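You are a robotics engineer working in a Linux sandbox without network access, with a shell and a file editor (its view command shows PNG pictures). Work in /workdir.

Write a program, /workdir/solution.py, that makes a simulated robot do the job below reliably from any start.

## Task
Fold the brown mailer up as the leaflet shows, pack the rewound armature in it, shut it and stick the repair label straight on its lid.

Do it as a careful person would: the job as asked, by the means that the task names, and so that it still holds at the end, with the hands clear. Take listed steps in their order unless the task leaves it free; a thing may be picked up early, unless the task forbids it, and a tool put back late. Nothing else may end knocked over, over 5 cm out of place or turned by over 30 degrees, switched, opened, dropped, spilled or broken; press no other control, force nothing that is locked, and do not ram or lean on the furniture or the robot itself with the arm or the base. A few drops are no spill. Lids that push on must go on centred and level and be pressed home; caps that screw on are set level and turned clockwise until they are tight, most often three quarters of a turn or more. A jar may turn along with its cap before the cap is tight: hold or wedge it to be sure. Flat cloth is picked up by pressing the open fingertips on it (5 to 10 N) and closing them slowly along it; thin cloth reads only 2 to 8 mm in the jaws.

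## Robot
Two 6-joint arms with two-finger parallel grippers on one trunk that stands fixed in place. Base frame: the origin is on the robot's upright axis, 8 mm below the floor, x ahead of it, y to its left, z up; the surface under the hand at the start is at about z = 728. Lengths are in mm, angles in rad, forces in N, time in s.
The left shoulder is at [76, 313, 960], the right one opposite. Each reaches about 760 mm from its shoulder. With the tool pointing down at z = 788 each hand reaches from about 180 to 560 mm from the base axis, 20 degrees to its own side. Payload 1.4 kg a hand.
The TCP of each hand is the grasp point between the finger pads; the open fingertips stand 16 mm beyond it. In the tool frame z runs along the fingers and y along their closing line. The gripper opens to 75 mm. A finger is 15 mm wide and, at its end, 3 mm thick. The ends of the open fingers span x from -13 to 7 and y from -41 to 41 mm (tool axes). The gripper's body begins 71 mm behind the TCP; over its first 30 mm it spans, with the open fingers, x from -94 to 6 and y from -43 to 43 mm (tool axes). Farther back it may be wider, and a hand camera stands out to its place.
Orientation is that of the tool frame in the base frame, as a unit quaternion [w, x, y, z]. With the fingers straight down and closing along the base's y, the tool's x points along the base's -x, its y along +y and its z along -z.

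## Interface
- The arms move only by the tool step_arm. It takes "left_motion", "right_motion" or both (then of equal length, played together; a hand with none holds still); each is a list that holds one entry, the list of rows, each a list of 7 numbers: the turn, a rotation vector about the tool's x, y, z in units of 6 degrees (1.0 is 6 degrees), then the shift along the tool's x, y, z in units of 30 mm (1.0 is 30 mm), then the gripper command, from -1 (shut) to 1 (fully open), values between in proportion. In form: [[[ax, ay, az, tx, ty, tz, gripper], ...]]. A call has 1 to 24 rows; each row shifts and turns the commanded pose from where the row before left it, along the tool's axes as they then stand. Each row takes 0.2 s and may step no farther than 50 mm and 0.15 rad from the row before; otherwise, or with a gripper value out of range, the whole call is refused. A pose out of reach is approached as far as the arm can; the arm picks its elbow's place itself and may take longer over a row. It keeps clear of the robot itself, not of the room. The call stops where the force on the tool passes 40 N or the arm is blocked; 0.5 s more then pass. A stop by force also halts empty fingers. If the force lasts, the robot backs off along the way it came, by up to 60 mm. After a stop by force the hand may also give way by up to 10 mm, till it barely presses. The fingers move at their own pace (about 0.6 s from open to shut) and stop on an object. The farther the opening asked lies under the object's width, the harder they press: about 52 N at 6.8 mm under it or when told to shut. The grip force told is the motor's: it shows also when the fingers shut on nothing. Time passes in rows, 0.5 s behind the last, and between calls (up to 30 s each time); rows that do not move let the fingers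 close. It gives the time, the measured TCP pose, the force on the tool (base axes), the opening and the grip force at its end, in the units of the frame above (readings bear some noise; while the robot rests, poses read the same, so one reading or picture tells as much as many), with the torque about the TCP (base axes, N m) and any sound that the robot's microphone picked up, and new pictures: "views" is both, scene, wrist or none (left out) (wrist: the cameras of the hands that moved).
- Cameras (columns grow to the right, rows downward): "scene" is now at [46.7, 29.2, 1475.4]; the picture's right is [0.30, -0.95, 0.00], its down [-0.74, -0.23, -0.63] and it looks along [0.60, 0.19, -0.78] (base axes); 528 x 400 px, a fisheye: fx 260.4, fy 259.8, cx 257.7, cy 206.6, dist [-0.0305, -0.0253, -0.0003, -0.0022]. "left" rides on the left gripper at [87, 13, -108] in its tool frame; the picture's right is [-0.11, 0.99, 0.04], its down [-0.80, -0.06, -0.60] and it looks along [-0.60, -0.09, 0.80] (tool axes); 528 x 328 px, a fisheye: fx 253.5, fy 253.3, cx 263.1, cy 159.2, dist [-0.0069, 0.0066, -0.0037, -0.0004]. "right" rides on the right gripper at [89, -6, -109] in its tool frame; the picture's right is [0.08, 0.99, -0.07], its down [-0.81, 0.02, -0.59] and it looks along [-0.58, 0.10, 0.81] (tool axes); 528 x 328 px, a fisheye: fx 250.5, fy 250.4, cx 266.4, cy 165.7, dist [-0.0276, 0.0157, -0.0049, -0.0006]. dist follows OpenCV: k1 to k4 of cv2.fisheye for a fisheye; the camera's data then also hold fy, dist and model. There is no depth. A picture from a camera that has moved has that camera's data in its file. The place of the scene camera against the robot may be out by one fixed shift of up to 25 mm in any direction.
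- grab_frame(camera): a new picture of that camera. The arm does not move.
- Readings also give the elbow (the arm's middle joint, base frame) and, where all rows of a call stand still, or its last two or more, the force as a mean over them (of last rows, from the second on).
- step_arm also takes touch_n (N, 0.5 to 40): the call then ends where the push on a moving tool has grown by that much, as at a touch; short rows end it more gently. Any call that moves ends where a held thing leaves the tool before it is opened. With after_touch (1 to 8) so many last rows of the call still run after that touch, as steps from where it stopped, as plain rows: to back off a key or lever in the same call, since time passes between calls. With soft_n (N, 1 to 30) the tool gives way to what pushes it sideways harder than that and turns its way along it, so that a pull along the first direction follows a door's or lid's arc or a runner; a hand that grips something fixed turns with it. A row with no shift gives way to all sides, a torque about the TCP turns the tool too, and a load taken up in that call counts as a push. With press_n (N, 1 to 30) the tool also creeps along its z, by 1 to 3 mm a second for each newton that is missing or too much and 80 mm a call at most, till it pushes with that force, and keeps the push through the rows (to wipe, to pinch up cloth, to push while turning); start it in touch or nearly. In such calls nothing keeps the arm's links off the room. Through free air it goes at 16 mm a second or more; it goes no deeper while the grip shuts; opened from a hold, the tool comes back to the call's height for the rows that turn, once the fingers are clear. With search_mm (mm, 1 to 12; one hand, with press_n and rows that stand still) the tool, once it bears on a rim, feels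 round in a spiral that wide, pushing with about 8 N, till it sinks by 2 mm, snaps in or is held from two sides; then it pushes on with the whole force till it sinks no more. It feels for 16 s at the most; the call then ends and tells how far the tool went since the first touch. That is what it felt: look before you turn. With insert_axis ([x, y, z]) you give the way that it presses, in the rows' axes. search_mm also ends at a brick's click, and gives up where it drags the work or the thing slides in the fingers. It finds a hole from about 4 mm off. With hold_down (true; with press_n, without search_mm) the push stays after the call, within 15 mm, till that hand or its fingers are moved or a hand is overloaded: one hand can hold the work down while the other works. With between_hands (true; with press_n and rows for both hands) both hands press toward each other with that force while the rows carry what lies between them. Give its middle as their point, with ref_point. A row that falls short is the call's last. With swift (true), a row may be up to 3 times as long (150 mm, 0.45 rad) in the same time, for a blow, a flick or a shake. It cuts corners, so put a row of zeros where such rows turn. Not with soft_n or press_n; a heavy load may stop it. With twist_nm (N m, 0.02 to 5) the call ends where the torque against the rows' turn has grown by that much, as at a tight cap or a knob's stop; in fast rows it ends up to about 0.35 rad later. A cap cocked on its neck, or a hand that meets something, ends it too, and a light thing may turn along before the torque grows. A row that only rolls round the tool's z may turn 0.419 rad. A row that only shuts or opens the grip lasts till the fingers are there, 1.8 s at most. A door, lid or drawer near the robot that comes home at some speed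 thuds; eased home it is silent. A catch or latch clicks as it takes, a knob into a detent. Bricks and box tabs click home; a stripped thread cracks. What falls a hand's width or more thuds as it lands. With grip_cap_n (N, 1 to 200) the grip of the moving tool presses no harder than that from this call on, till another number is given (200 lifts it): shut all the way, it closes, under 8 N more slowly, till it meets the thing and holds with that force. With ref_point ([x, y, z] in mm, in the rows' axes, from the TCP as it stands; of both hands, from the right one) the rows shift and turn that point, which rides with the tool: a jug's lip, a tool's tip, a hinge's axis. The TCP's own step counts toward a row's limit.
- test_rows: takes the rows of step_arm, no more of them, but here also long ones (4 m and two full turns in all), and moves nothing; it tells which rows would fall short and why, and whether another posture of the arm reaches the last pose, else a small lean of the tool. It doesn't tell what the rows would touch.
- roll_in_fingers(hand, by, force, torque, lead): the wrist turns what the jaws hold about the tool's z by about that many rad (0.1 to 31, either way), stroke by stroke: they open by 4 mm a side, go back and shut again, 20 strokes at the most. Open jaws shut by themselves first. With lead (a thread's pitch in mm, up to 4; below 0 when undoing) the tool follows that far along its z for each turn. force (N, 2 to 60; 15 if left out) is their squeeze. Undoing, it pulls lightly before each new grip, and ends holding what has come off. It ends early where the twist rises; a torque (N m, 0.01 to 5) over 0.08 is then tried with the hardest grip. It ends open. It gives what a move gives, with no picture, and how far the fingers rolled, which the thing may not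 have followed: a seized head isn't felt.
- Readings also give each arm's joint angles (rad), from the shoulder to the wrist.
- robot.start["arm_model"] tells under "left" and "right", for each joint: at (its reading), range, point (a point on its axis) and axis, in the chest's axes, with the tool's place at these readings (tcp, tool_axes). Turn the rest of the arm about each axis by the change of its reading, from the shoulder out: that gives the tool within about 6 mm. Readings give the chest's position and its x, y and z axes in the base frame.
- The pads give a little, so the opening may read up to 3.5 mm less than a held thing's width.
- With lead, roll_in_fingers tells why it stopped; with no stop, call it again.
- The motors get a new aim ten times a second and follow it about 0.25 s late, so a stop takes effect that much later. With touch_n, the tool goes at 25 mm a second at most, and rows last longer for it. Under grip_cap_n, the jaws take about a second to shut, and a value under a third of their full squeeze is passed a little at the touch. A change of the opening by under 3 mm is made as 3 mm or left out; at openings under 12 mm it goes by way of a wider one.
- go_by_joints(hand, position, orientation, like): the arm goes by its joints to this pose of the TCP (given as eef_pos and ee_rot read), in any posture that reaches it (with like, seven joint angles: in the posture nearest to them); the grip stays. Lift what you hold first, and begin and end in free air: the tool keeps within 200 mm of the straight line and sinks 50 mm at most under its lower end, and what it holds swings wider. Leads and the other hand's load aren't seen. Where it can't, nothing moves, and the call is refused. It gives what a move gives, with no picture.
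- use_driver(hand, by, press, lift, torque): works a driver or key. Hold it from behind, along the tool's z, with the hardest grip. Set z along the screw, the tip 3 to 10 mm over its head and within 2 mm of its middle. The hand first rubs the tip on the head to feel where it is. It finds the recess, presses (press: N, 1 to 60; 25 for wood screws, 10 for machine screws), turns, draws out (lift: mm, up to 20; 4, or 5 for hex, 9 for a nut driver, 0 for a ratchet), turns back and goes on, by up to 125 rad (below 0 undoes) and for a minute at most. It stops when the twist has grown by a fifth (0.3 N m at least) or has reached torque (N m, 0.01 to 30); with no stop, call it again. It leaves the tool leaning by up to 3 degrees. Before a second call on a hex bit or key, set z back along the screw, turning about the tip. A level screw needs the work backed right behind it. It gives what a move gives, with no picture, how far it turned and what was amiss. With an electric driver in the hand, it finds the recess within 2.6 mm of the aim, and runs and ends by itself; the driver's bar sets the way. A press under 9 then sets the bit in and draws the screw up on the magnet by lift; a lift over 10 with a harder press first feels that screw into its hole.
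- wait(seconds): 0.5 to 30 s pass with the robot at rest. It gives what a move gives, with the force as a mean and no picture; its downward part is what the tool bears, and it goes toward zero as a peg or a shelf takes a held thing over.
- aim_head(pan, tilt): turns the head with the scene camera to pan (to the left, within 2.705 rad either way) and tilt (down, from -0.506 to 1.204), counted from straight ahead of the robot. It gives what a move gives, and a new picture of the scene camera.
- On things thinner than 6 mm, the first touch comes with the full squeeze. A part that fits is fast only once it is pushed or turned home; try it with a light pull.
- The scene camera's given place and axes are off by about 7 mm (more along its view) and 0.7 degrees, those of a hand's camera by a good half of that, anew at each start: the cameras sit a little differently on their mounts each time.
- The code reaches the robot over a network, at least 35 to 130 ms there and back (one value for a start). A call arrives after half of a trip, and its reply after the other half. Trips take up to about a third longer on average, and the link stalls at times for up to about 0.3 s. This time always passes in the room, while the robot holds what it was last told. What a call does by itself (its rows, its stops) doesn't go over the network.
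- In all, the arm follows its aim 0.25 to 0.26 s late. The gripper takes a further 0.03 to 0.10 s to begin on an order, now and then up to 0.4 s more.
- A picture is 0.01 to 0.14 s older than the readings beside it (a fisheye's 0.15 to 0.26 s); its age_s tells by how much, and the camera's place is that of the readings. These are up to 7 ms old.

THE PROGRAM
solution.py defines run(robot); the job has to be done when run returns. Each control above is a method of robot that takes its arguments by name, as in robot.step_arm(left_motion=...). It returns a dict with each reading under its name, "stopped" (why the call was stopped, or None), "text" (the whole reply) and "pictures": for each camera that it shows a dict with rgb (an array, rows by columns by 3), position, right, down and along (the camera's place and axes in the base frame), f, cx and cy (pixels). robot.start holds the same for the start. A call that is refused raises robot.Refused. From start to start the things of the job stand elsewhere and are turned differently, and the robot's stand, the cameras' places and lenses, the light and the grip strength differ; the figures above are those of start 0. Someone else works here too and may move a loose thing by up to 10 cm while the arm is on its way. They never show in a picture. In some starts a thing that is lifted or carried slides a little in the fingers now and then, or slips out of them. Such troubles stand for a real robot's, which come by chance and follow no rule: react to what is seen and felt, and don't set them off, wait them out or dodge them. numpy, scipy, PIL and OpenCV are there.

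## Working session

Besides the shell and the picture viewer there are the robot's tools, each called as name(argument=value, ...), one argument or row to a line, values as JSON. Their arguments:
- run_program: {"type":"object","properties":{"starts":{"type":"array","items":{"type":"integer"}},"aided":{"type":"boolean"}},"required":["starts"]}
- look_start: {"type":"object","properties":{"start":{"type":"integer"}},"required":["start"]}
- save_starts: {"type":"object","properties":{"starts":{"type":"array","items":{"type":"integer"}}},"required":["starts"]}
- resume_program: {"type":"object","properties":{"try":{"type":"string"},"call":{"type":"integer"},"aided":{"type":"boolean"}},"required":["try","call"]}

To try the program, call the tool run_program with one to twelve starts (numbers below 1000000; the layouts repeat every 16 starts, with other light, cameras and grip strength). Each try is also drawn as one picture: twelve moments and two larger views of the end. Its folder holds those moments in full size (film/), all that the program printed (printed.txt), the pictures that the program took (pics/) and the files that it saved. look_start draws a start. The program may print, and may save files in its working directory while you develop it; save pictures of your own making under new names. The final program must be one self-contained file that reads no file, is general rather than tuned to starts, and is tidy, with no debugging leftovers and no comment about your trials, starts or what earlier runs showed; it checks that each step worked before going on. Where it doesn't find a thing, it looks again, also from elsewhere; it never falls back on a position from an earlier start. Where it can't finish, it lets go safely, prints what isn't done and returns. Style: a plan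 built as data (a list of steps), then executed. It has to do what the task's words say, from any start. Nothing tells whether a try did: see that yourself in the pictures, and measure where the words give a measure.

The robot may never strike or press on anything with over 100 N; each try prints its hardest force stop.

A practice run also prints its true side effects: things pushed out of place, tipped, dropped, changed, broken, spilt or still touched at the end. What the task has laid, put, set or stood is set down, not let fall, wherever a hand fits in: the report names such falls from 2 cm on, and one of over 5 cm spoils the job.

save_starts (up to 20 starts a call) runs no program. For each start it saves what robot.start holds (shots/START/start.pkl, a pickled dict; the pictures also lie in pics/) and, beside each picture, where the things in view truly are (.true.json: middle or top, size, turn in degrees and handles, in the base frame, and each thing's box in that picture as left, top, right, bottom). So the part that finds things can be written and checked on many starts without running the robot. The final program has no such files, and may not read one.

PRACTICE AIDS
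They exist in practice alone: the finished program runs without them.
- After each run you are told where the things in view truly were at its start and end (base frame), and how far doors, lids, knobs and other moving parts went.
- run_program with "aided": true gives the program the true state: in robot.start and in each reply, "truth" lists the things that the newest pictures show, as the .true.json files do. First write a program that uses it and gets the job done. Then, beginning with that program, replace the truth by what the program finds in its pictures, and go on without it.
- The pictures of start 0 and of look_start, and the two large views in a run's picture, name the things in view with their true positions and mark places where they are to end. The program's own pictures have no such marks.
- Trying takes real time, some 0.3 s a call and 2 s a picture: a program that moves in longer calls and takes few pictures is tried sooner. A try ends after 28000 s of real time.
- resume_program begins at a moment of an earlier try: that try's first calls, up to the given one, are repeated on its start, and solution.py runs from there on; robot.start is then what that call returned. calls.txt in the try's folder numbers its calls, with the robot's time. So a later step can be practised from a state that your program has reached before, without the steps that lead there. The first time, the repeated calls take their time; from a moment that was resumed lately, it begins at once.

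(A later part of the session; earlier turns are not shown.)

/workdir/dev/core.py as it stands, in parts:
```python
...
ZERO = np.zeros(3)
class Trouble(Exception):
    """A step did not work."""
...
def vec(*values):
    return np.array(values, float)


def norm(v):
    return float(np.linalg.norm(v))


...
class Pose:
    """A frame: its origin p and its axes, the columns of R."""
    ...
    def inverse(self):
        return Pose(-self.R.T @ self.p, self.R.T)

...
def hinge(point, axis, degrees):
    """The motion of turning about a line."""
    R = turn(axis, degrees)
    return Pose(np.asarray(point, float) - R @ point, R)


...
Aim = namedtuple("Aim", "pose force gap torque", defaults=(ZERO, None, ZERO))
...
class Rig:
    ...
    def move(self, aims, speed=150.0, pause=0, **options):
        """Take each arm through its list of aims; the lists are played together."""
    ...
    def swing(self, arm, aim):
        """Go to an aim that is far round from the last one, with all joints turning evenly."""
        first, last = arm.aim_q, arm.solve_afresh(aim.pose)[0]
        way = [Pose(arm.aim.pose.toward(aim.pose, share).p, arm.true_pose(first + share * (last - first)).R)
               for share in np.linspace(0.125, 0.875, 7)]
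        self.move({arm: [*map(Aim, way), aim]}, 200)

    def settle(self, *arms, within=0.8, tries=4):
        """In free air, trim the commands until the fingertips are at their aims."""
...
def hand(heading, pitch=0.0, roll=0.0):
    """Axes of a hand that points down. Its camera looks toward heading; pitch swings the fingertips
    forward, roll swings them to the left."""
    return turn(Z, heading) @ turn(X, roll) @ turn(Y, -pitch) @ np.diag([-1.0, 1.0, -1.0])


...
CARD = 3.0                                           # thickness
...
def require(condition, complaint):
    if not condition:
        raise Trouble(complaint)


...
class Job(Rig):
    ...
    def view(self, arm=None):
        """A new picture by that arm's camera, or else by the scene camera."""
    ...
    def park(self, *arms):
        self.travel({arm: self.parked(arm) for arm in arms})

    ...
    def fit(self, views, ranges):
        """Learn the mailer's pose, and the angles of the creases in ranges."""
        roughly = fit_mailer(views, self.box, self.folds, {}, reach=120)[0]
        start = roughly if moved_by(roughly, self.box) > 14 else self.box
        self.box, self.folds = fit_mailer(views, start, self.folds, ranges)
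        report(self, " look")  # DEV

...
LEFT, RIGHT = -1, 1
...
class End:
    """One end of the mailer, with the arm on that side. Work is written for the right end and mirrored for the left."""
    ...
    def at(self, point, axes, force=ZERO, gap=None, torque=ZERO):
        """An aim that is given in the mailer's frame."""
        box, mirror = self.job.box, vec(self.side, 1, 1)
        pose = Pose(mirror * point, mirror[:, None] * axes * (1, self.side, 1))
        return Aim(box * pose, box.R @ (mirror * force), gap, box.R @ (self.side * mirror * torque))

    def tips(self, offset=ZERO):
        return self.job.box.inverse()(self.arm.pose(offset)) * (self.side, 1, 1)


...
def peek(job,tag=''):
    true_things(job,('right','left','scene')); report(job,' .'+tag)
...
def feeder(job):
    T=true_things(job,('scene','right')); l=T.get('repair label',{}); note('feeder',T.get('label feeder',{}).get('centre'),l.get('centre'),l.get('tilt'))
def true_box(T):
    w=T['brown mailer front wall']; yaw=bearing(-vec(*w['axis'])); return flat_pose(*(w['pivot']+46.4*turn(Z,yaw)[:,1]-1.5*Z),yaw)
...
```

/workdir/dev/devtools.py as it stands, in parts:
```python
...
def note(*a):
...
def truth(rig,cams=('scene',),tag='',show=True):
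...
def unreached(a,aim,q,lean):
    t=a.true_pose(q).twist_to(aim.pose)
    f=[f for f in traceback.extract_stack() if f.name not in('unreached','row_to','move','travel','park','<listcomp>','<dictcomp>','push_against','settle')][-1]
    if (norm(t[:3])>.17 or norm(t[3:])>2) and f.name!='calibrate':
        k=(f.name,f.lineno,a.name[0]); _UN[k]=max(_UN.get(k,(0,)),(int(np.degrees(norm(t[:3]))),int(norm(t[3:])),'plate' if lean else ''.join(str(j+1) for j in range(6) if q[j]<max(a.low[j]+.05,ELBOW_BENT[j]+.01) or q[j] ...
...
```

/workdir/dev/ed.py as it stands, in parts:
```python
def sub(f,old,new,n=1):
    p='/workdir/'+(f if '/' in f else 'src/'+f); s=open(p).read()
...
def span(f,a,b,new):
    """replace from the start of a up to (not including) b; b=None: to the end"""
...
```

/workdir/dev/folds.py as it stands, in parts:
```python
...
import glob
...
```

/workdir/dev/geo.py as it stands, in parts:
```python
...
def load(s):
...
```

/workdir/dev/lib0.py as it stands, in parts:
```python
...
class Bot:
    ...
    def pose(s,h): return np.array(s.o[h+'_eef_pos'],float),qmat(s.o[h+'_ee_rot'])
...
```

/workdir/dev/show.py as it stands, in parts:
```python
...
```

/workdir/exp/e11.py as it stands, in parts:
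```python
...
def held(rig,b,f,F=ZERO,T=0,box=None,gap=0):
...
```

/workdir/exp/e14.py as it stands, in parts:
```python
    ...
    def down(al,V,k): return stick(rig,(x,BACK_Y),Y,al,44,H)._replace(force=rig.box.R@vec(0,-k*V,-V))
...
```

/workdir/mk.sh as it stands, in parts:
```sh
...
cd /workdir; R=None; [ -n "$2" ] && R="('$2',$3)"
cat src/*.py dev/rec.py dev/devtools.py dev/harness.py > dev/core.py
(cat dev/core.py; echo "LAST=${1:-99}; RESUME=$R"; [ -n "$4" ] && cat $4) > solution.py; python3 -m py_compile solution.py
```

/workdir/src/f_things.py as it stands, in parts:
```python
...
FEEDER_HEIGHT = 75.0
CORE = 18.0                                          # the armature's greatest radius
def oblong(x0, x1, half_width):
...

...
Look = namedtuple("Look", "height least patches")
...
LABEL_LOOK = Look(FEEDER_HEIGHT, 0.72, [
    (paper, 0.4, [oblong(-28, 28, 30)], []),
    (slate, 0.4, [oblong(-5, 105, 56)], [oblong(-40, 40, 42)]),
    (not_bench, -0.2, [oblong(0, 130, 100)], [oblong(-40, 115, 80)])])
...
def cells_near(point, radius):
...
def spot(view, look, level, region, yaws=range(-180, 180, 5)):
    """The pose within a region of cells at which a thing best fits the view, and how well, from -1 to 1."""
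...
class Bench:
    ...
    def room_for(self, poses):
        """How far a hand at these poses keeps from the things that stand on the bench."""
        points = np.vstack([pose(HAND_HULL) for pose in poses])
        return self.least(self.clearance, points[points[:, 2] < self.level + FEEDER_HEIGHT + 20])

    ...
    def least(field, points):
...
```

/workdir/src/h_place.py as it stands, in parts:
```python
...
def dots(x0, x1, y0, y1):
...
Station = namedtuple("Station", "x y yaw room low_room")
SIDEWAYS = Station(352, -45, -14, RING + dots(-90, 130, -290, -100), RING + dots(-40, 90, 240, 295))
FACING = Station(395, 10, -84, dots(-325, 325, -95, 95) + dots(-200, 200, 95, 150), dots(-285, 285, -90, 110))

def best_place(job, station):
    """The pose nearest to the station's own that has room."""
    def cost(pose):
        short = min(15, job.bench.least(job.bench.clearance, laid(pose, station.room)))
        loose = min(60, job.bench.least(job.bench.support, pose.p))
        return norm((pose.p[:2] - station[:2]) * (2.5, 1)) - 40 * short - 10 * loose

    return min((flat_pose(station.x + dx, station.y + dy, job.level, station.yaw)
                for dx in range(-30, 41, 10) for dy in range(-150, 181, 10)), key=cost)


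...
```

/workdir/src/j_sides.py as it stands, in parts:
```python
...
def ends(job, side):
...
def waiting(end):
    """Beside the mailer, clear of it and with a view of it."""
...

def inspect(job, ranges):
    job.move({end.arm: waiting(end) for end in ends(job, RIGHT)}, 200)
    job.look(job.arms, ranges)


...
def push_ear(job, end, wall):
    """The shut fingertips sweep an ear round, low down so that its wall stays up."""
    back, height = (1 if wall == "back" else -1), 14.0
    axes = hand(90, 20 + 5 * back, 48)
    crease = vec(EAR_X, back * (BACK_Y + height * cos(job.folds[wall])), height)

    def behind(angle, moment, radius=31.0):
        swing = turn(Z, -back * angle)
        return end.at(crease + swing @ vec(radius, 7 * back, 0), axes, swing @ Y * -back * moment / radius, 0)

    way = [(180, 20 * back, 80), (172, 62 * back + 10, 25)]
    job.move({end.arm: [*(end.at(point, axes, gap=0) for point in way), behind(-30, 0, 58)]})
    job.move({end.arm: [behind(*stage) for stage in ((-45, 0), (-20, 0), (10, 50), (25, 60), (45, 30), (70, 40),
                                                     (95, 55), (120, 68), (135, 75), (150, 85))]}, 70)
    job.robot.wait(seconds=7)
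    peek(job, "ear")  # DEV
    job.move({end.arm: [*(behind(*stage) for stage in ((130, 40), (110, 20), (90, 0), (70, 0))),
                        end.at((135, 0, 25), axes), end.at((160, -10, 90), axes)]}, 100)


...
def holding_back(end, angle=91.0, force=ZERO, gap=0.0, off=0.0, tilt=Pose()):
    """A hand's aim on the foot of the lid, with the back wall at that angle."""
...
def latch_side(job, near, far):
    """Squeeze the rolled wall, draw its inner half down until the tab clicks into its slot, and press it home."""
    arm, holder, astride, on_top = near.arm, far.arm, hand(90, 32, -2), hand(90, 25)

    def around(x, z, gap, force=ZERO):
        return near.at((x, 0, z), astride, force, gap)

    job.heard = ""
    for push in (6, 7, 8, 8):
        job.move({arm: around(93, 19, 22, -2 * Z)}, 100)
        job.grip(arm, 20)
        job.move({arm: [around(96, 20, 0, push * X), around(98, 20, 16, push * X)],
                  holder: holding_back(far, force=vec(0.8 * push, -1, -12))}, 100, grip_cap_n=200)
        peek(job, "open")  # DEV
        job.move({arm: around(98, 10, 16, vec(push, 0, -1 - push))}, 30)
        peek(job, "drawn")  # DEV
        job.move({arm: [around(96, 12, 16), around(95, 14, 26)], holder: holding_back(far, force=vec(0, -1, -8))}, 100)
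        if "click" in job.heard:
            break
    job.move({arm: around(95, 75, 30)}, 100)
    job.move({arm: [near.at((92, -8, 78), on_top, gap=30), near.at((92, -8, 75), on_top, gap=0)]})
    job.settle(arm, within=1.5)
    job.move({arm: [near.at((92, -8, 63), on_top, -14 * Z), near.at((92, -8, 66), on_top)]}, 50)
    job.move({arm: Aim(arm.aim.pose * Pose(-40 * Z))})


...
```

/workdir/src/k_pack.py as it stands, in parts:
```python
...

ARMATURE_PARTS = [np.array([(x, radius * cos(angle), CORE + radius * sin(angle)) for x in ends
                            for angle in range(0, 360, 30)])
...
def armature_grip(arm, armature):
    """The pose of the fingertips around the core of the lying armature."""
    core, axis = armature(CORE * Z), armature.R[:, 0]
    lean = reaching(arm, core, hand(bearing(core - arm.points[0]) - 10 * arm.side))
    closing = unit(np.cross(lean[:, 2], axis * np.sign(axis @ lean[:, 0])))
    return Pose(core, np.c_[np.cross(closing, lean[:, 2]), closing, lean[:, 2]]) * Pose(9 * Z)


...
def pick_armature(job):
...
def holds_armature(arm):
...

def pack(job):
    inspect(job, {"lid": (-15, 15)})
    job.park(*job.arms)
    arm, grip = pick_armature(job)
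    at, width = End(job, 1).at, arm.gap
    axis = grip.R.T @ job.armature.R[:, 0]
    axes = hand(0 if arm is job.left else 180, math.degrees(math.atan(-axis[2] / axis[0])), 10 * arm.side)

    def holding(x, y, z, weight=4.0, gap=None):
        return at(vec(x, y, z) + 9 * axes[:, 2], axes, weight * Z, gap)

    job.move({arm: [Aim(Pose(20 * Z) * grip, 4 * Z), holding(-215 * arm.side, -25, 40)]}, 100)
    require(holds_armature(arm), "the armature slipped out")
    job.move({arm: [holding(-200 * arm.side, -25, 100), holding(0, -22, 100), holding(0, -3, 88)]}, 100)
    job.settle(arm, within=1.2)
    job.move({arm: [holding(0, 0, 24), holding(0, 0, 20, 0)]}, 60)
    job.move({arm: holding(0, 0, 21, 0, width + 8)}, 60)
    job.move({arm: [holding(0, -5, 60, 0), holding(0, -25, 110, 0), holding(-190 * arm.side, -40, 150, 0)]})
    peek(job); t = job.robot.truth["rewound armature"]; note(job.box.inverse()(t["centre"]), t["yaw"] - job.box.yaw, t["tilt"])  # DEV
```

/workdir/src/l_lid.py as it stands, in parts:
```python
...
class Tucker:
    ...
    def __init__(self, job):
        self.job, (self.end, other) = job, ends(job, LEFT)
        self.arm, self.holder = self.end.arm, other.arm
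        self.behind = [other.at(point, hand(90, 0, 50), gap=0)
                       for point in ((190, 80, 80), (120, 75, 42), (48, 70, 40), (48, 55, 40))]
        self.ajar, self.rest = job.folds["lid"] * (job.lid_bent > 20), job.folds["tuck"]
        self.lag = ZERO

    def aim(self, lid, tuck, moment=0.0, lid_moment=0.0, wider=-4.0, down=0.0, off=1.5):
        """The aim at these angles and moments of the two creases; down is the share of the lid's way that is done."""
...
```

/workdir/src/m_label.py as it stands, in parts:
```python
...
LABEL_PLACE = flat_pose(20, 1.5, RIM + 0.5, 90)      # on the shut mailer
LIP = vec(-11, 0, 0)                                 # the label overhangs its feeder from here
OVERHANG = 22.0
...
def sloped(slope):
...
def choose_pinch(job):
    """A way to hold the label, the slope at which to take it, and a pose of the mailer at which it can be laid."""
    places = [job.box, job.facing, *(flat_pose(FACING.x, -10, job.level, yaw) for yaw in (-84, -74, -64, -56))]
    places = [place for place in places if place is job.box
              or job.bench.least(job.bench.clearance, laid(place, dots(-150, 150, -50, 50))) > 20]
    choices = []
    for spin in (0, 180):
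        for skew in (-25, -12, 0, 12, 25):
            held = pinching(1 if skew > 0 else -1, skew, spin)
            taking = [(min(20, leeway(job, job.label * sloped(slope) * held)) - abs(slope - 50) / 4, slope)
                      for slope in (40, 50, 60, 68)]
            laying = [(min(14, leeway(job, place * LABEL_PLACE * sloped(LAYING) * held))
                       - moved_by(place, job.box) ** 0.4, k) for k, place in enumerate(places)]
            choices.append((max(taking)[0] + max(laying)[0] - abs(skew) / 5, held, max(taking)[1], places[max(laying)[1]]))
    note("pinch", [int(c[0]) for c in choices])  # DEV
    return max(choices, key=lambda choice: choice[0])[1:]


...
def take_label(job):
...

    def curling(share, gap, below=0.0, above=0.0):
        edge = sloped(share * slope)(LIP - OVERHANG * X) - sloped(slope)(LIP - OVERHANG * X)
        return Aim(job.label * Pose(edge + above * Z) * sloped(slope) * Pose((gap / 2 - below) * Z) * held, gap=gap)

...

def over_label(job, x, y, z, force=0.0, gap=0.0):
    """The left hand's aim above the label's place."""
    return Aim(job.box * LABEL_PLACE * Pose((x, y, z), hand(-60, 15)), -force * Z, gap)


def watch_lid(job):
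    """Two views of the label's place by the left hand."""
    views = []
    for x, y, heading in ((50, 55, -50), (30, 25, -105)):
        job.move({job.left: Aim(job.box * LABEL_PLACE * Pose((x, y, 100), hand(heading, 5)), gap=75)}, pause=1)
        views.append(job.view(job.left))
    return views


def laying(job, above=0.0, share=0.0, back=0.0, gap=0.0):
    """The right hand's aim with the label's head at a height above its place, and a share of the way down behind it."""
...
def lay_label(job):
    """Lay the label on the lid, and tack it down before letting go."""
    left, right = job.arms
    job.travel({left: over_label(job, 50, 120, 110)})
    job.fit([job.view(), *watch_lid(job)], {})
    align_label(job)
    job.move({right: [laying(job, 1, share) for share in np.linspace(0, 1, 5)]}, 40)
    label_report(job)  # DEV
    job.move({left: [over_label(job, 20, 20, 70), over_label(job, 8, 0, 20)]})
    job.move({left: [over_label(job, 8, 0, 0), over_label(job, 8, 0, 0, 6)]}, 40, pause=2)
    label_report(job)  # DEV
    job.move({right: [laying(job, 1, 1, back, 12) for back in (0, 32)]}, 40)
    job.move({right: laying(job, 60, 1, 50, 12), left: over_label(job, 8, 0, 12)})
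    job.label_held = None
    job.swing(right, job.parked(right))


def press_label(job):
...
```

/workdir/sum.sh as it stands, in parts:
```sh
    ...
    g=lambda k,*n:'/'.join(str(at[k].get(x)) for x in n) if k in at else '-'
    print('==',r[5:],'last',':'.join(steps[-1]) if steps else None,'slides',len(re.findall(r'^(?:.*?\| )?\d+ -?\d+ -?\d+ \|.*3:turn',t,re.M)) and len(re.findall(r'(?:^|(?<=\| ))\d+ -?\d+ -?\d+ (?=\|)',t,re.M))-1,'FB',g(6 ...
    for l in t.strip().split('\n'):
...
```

```bash
cd /workdir && python3 dev/folds.py 103_start15 275 480 F B Ro Rt Ri Lo Lt Li | awk 'NR<=8 || NR%4==0' | head -24; python3 dev/show.py 103_start15 10 284 290;  python3 dev/folds.py 103_start0 275 300 F B Ro Rt Ri;  python3 dev/show.py 103_start0 10 284 290; python3 - <<'E'
import sys; sys.path.insert(0,'dev')
from geo import *
print({tuple(load(s)[1]['rewound armature']['size']) for s in range(32)})
E
```

```text
275 F=85.5 B=89.6 Ro=89.8 Rt=73.3 Ri=106.9 Lo=0.9
276 click
279 F=88.1 B=89.6 Ro=89.7 Rt=81.4 Ri=99.0 Lo=0.9
295 F=88.4 B=89.9 Ro=89.6 Rt=81.4 Ri=97.8 Lo=0.6 Lt=0.3 Li=0.1
303 F=88.4 B=90.6 Ro=89.6 Rt=81.4 Ri=97.8 Lo=0.5 Lt=0.3 Li=0.1
309 F=88.4 B=89.6 Ro=89.6 Rt=81.4 Ri=97.8 Lo=27.5 Lt=10.8 Li=9.8
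314 F=88.6 Ro=89.6 Rt=81.4 Ri=97.8 Lo=89.8 Lt=98.5 Li=57.8
325 F=88.6 B=90.0 Ro=89.6 Rt=81.4 Ri=97.8 Lo=89.8 Lt=76.1 Li=104.2
349 F=89.4 B=90.0 Ro=89.6 Rt=81.4 Ri=97.8 Lo=89.5 Lt=91.5 Li=87.8
385 F=89.4 B=90.0 Ro=89.6 Rt=81.5 Ri=97.8 Lo=89.5 Lt=91.4 Li=87.9
422 F=89.5 B=90.6 Ro=89.6 Rt=81.5 Ri=97.8 Lo=89.5 Lt=91.4 Li=87.9
438 F=89.5 B=91.0 Ro=89.6 Rt=81.5 Ri=97.8 Lt=91.4 Li=87.9
454 F=89.5 B=91.3 Ro=89.6 Rt=81.5 Ri=97.8 Lo=89.5 Lt=91.4 Li=87.9
471 F=89.2 B=91.3 Ro=89.6 Rt=81.5 Ri=97.8 Lo=89.5 Lt=91.4 Li=87.9
284 r 1 p 92 -11 74 gap 0.0 q 57 47 78 34 110 46 F -2 -1 0 
285 r 1 p 91 -11 75 gap 0.0 q 57 47 78 35 110 46 F 3 8 0 
286 r 1 p 92 -11 74 gap 0.0 q 57 47 78 35 110 46 F -4 -2 -1 
287 r 10 p 97 -12 66 gap 0.0 q 57 48 78 35 110 46 F -5 -6 -1 
288 r 2 p 93 -22 103 gap 0.0 q 58 42 79 38 111 48 F 3 4 0 
289 l 3 p -69 49 81 gap 2.2 q -12 36 107 49 38 -103 F -6 -2 1 
290 l 2 p -69 51 79 gap 45.3 q -12 38 104 51 38 -103 F -6 -1 -1 
278 F=85.8 B=89.5 Ro=89.7 Rt=76.9 Ri=103.4
279 click
282 F=87.1 B=89.5 Ro=89.7 Rt=80.2 Ri=100.2
295 F=88.4 B=89.8 Ro=89.5 Rt=94.9 Ri=84.3
284 r 4 p 95 1 74 gap 28.8 q 51 38 94 23 116 41 F 2 3 -3 
285 r 3 p 91 -9 75 gap 0.0 q 49 40 89 31 109 41 F -1 0 1 
286 r 1 p 91 -9 75 gap 0.0 q 49 40 89 31 109 41 F 1 1 1 
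287 r 10 p 92 -11 68 gap 0.0 q 49 40 90 30 109 41 F -3 -4 -1 
288 r 2 p 92 -25 101 gap 0.0 q 51 35 91 34 110 43 F 6 7 -1 
289 l 3 p -71 49 81 gap 2.1 q -2 34 107 37 38 -83 F -6 -1 2 
290 l 2 p -72 53 80 gap 44.7 q -3 36 104 39 38 -83 F -9 -3 3 
{(155.0, 36.0, 36.0)}
```

```bash
cd /workdir && cat > tmp/e.py <<'E'
import sys; sys.path.insert(0,'dev')
from ed import *
sub('f_things.py','''        return self.least(self.clearance, points[points[:, 2] < self.level + FEEDER_HEIGHT + 20])''','''        low = points[:, 2] < self.level + FEEDER_HEIGHT + 20
        return self.least(self.clearance, points[low]) if low.any() else np.inf''')
sub('h_place.py','''FACING = Station(395, 10, -84, dots(-325, 325, -95, 95) + dots(-200, 200, 95, 150), dots(-285, 285, -90, 110))''',
'''FACING = Station(395, 10, -84, dots(-325, 325, -95, 95) + dots(-290, 290, 95, 130) + dots(-200, 200, 130, 170),
                 dots(-285, 285, -90, 110))''')
sub('h_place.py','''        return norm((pose.p[:2] - station[:2]) * (2.5, 1)) - 40 * short - 10 * loose''','''        return norm((pose.p[:2] - station[:2]) * (5, 1)) - 40 * short - 10 * loose''')
sub('h_place.py','for dx in range(-30, 41, 10) for dy in range(-150, 181, 10))','for dx in range(-20, 41, 10) for dy in range(-150, 211, 10))')
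sub('j_sides.py','way = [(180, 20 * back, 80), (172, 62 * back + 10, 25)]','way = [(175, 20 * back, 85), (158, 62 * back + 10, 28)]')
sub('j_sides.py','''        job.move({arm: [around(96, 20, 0, push * X), around(98, 20, 16, push * X)],
                  holder: holding_back(far, force=vec(0.8 * push, -1, -12))}, 100, grip_cap_n=200)
''','''        job.move({arm: around(96, 20, 0, push * X), holder: holding_back(far, force=vec(0.8 * push, -1, -12))}, 100)
        job.move({arm: around(98, 20, 16, push * X)}, 100, grip_cap_n=200)
''')
sub('j_sides.py','''    job.move({arm: [near.at((92, -8, 78), on_top, gap=30), near.at((92, -8, 75), on_top, gap=0)]})
    job.settle(arm, within=1.5)
    job.move({arm: [near.at((92, -8, 63), on_top, -14 * Z), near.at((92, -8, 66), on_top)]}, 50)
''','''    job.move({arm: near.at((92, -8, 78), on_top)})
    for x in (91.5, 88):                                         # the fingertips may slide off the wall's sloping top
        job.move({arm: near.at((x, -8, 75), on_top, gap=0)})
        job.settle(arm, within=1.5)
        job.move({arm: [near.at((x, -8, 63), on_top, -14 * Z), near.at((x, -8, 66), on_top)]}, 50)
        peek(job, f"top{near.tips()[0]:.0f}")  # DEV
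        if near.tips()[0] < 94:
            break
''')
sub('l_lid.py','((190, 80, 80), (120, 75, 42), (48, 70, 40), (48, 55, 40))','((170, 70, 115), (90, 75, 65), (48, 70, 40), (48, 55, 40))')
span('k_pack.py','def pack(job):',None,'''def is_packed(job):
    """Whether the armature's grey core shows in the open mailer."""
    views = [job.view(arm) for arm in (None, *job.arms)]
    job.fit(views, {"lid": (-15, 15)})
    scores = [spot(view, PACKED_LOOK, job.level, cells_near(job.box.p, 32), [job.box.yaw])[1] for view in views]
    note("packed", np.array(scores))  # DEV
    return sorted(scores)[1] > PACKED_LOOK.least


def pack(job):
    """Lower the armature into the mailer, clear of the places at both ends where the lid's wings come down."""
    inspect(job, {"lid": (-15, 15)})
    job.park(*job.arms)
    arm, grip = pick_armature(job)
    end, width = End(job, RIGHT), arm.gap
    axis = grip.R.T @ job.armature.R[:, 0]
    axes = hand(0 if arm is job.left else 180, math.degrees(math.atan(-axis[2] / axis[0])), 16 * arm.side)

    def holding(x, y, z, weight=4.0, gap=None):
        return end.at(vec(x, y, z) + DEPTH * axes[:, 2], axes, weight * Z, gap)

    job.move({arm: [Aim(Pose(20 * Z) * grip, 4 * Z), holding(-215 * arm.side, -25, 40)]}, 100)
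    require(holds_armature(arm), "the armature slipped out")
    job.move({arm: [holding(-200 * arm.side, -25, 100), holding(0, -20, 100), holding(0, 2, 88)]}, 100)
    job.settle(arm, within=1.2)
    job.move({arm: [holding(0, 6, 30), holding(PLAY + 12, 6, 30)]}, 60)
    note("nudged", end.tips())  # DEV
    job.box = job.box * Pose((end.tips()[0] - DEPTH * axes[0, 2] - PLAY) * X)      # the shaft has pushed it along
    job.move({arm: holding(0, 6, 30)}, 60)
    job.settle(arm, within=1.2, tries=2)
    job.move({arm: [holding(0, 6, 23), holding(0, 6, 20, 0)]}, 60)
    note("down", end.tips())  # DEV
    job.move({arm: holding(0, 6, 21, 0, width + 8)}, 60)
    job.move({arm: [holding(0, -4, 60, 0), holding(0, -25, 110, 0), holding(-190 * arm.side, -40, 150, 0)]})
    stand_by(job)
    require(is_packed(job), "the armature is not in the mailer")
    t = job.robot.truth["rewound armature"]; note("ARM", true_box(job.robot.truth).inverse()(t["centre"]), t["yaw"] - job.box.yaw, t["tilt"])  # DEV


''')
sub('k_pack.py','''ARMATURE_PARTS = [''','''DEPTH = 7.0                                          # of the fingertips below the axis of the held armature
PLAY = 12.5                                          # between its ends and the side walls
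PACKED_LOOK = Look(CARD + CORE, 0.2, [(colourless, 1.0, [oblong(-16, 16, 8)], [])])
ARMATURE_PARTS = [''')
sub('k_pack.py','* Pose(9 * Z)','* Pose(DEPTH * Z)')
sub('j_sides.py','''def inspect(job, ranges):
    job.move({end.arm: waiting(end) for end in ends(job, RIGHT)}, 200)
''','''def stand_by(job):
    job.move({end.arm: waiting(end) for end in ends(job, RIGHT)}, 200)


def inspect(job, ranges):
    stand_by(job)
''')
# label
sub('m_label.py','- abs(skew) / 5, held','- abs(skew) / 5 - skew / 10, held')
span('m_label.py','    def curling(','def over_label(','''    def curling(share, gap, below=0.0, off=ZERO):
        edge = sloped(share * slope)(LIP - OVERHANG * X) - sloped(slope)(LIP - OVERHANG * X)
        return Aim(job.label * Pose(edge + off) * sloped(slope) * Pose((gap / 2 - below) * Z) * held, gap=gap)

    def peeling(rise, twist, pull):
        twisted = hinge(held.p, X, math.copysign(twist, held.p[1]))
        return Aim(job.label * Pose((min(0.4 * rise, 25), 0, rise)) * sloped(slope) * twisted * held, pull * Z, 0)

    job.swing(arm, curling(0, 70, 5, vec(0, 0, 90)))
    for off, speed in ((vec(-12, 0, 35), 150), (vec(-12, 0, 0), 60), (ZERO, 40)):
        job.move({arm: curling(0, 70, 5, off)}, speed)
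        job.settle(arm)
    job.move({arm: [curling(0, 65), curling(0.3, 48), curling(0.6, 30), curling(1, 0)]}, 40, pause=2, grip_cap_n=200)
    for twist in (8, 14, 20):
        job.move({arm: [peeling(0, 0, 5), peeling(3, twist, 5), peeling(30, twist, 1)]}, 30)
        note("peel", job.label.inverse()(arm.pose.p), arm.gap)  # DEV
        if arm.pose.p[2] > arm.aim.pose.p[2] - 6:
            break
    else:
        job.move({arm: peeling(0, 0, 0)}, 60)
        raise Trouble("the label did not come off")
    job.move({arm: [peeling(60, twist, 0), peeling(90, 0, 0)]}, 50)
    left_behind = spot(job.view(arm), LABEL_LOOK, job.level, cells_near(job.label.p, 12), [job.label.yaw])[1]
    note("behind", float(left_behind)); feeder(job)  # DEV
    require(left_behind < 0.6, "the label was missed")
    job.label_held = sloped(slope / 2) * held


''')
sub('m_label.py','Pose((x, y, z), hand(-60, 15))','Pose((x, y, z), hand(-90, 18, -20))')
sub('m_label.py','''    for x, y, heading in ((50, 55, -50), (30, 25, -105)):
        job.move({job.left: Aim(job.box * LABEL_PLACE * Pose((x, y, 100), hand(heading, 5)), gap=75)}, pause=1)''','''    for x, y, heading in ((70, 70, -65), (55, 40, -105)):
        job.move({job.left: Aim(job.box * LABEL_PLACE * Pose((x, y, 100), hand(heading, 5, -12)), gap=75)}, pause=1)''')
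sub('m_label.py','''    job.move({right: laying(job, 60, 1, 50, 12), left: over_label(job, 8, 0, 12)})
    job.label_held = None
''','''    job.label_held = None
    job.move({left: [over_label(job, 8, 0, 15), over_label(job, 50, 120, 110)]})
    job.move({right: laying(job, 60, 1, 50, 12)})
''')
sub('dev/devtools.py',"not in('unreached','row_to',","not in('unreached','row_to','_watch',")
sub('/sum.sh'[1:].join(['./','']),"*re.findall(r'LAB [^t]*',t)[-1:],","*re.findall(r'ARM [^]]*',t)[-1:],*re.findall(r'LAB [^t]*',t)[-1:],*[f'LEANT{i+off}' for i,x in enumerate(L) if 'leant' in x[2].get('text','')],")
E
python3 tmp/e.py && ./mk.sh 99 "" "" dev/twice.py; cat dev/twice.py
```

```text
PLAN=[s._replace(tries=2) for s in PLAN]
```

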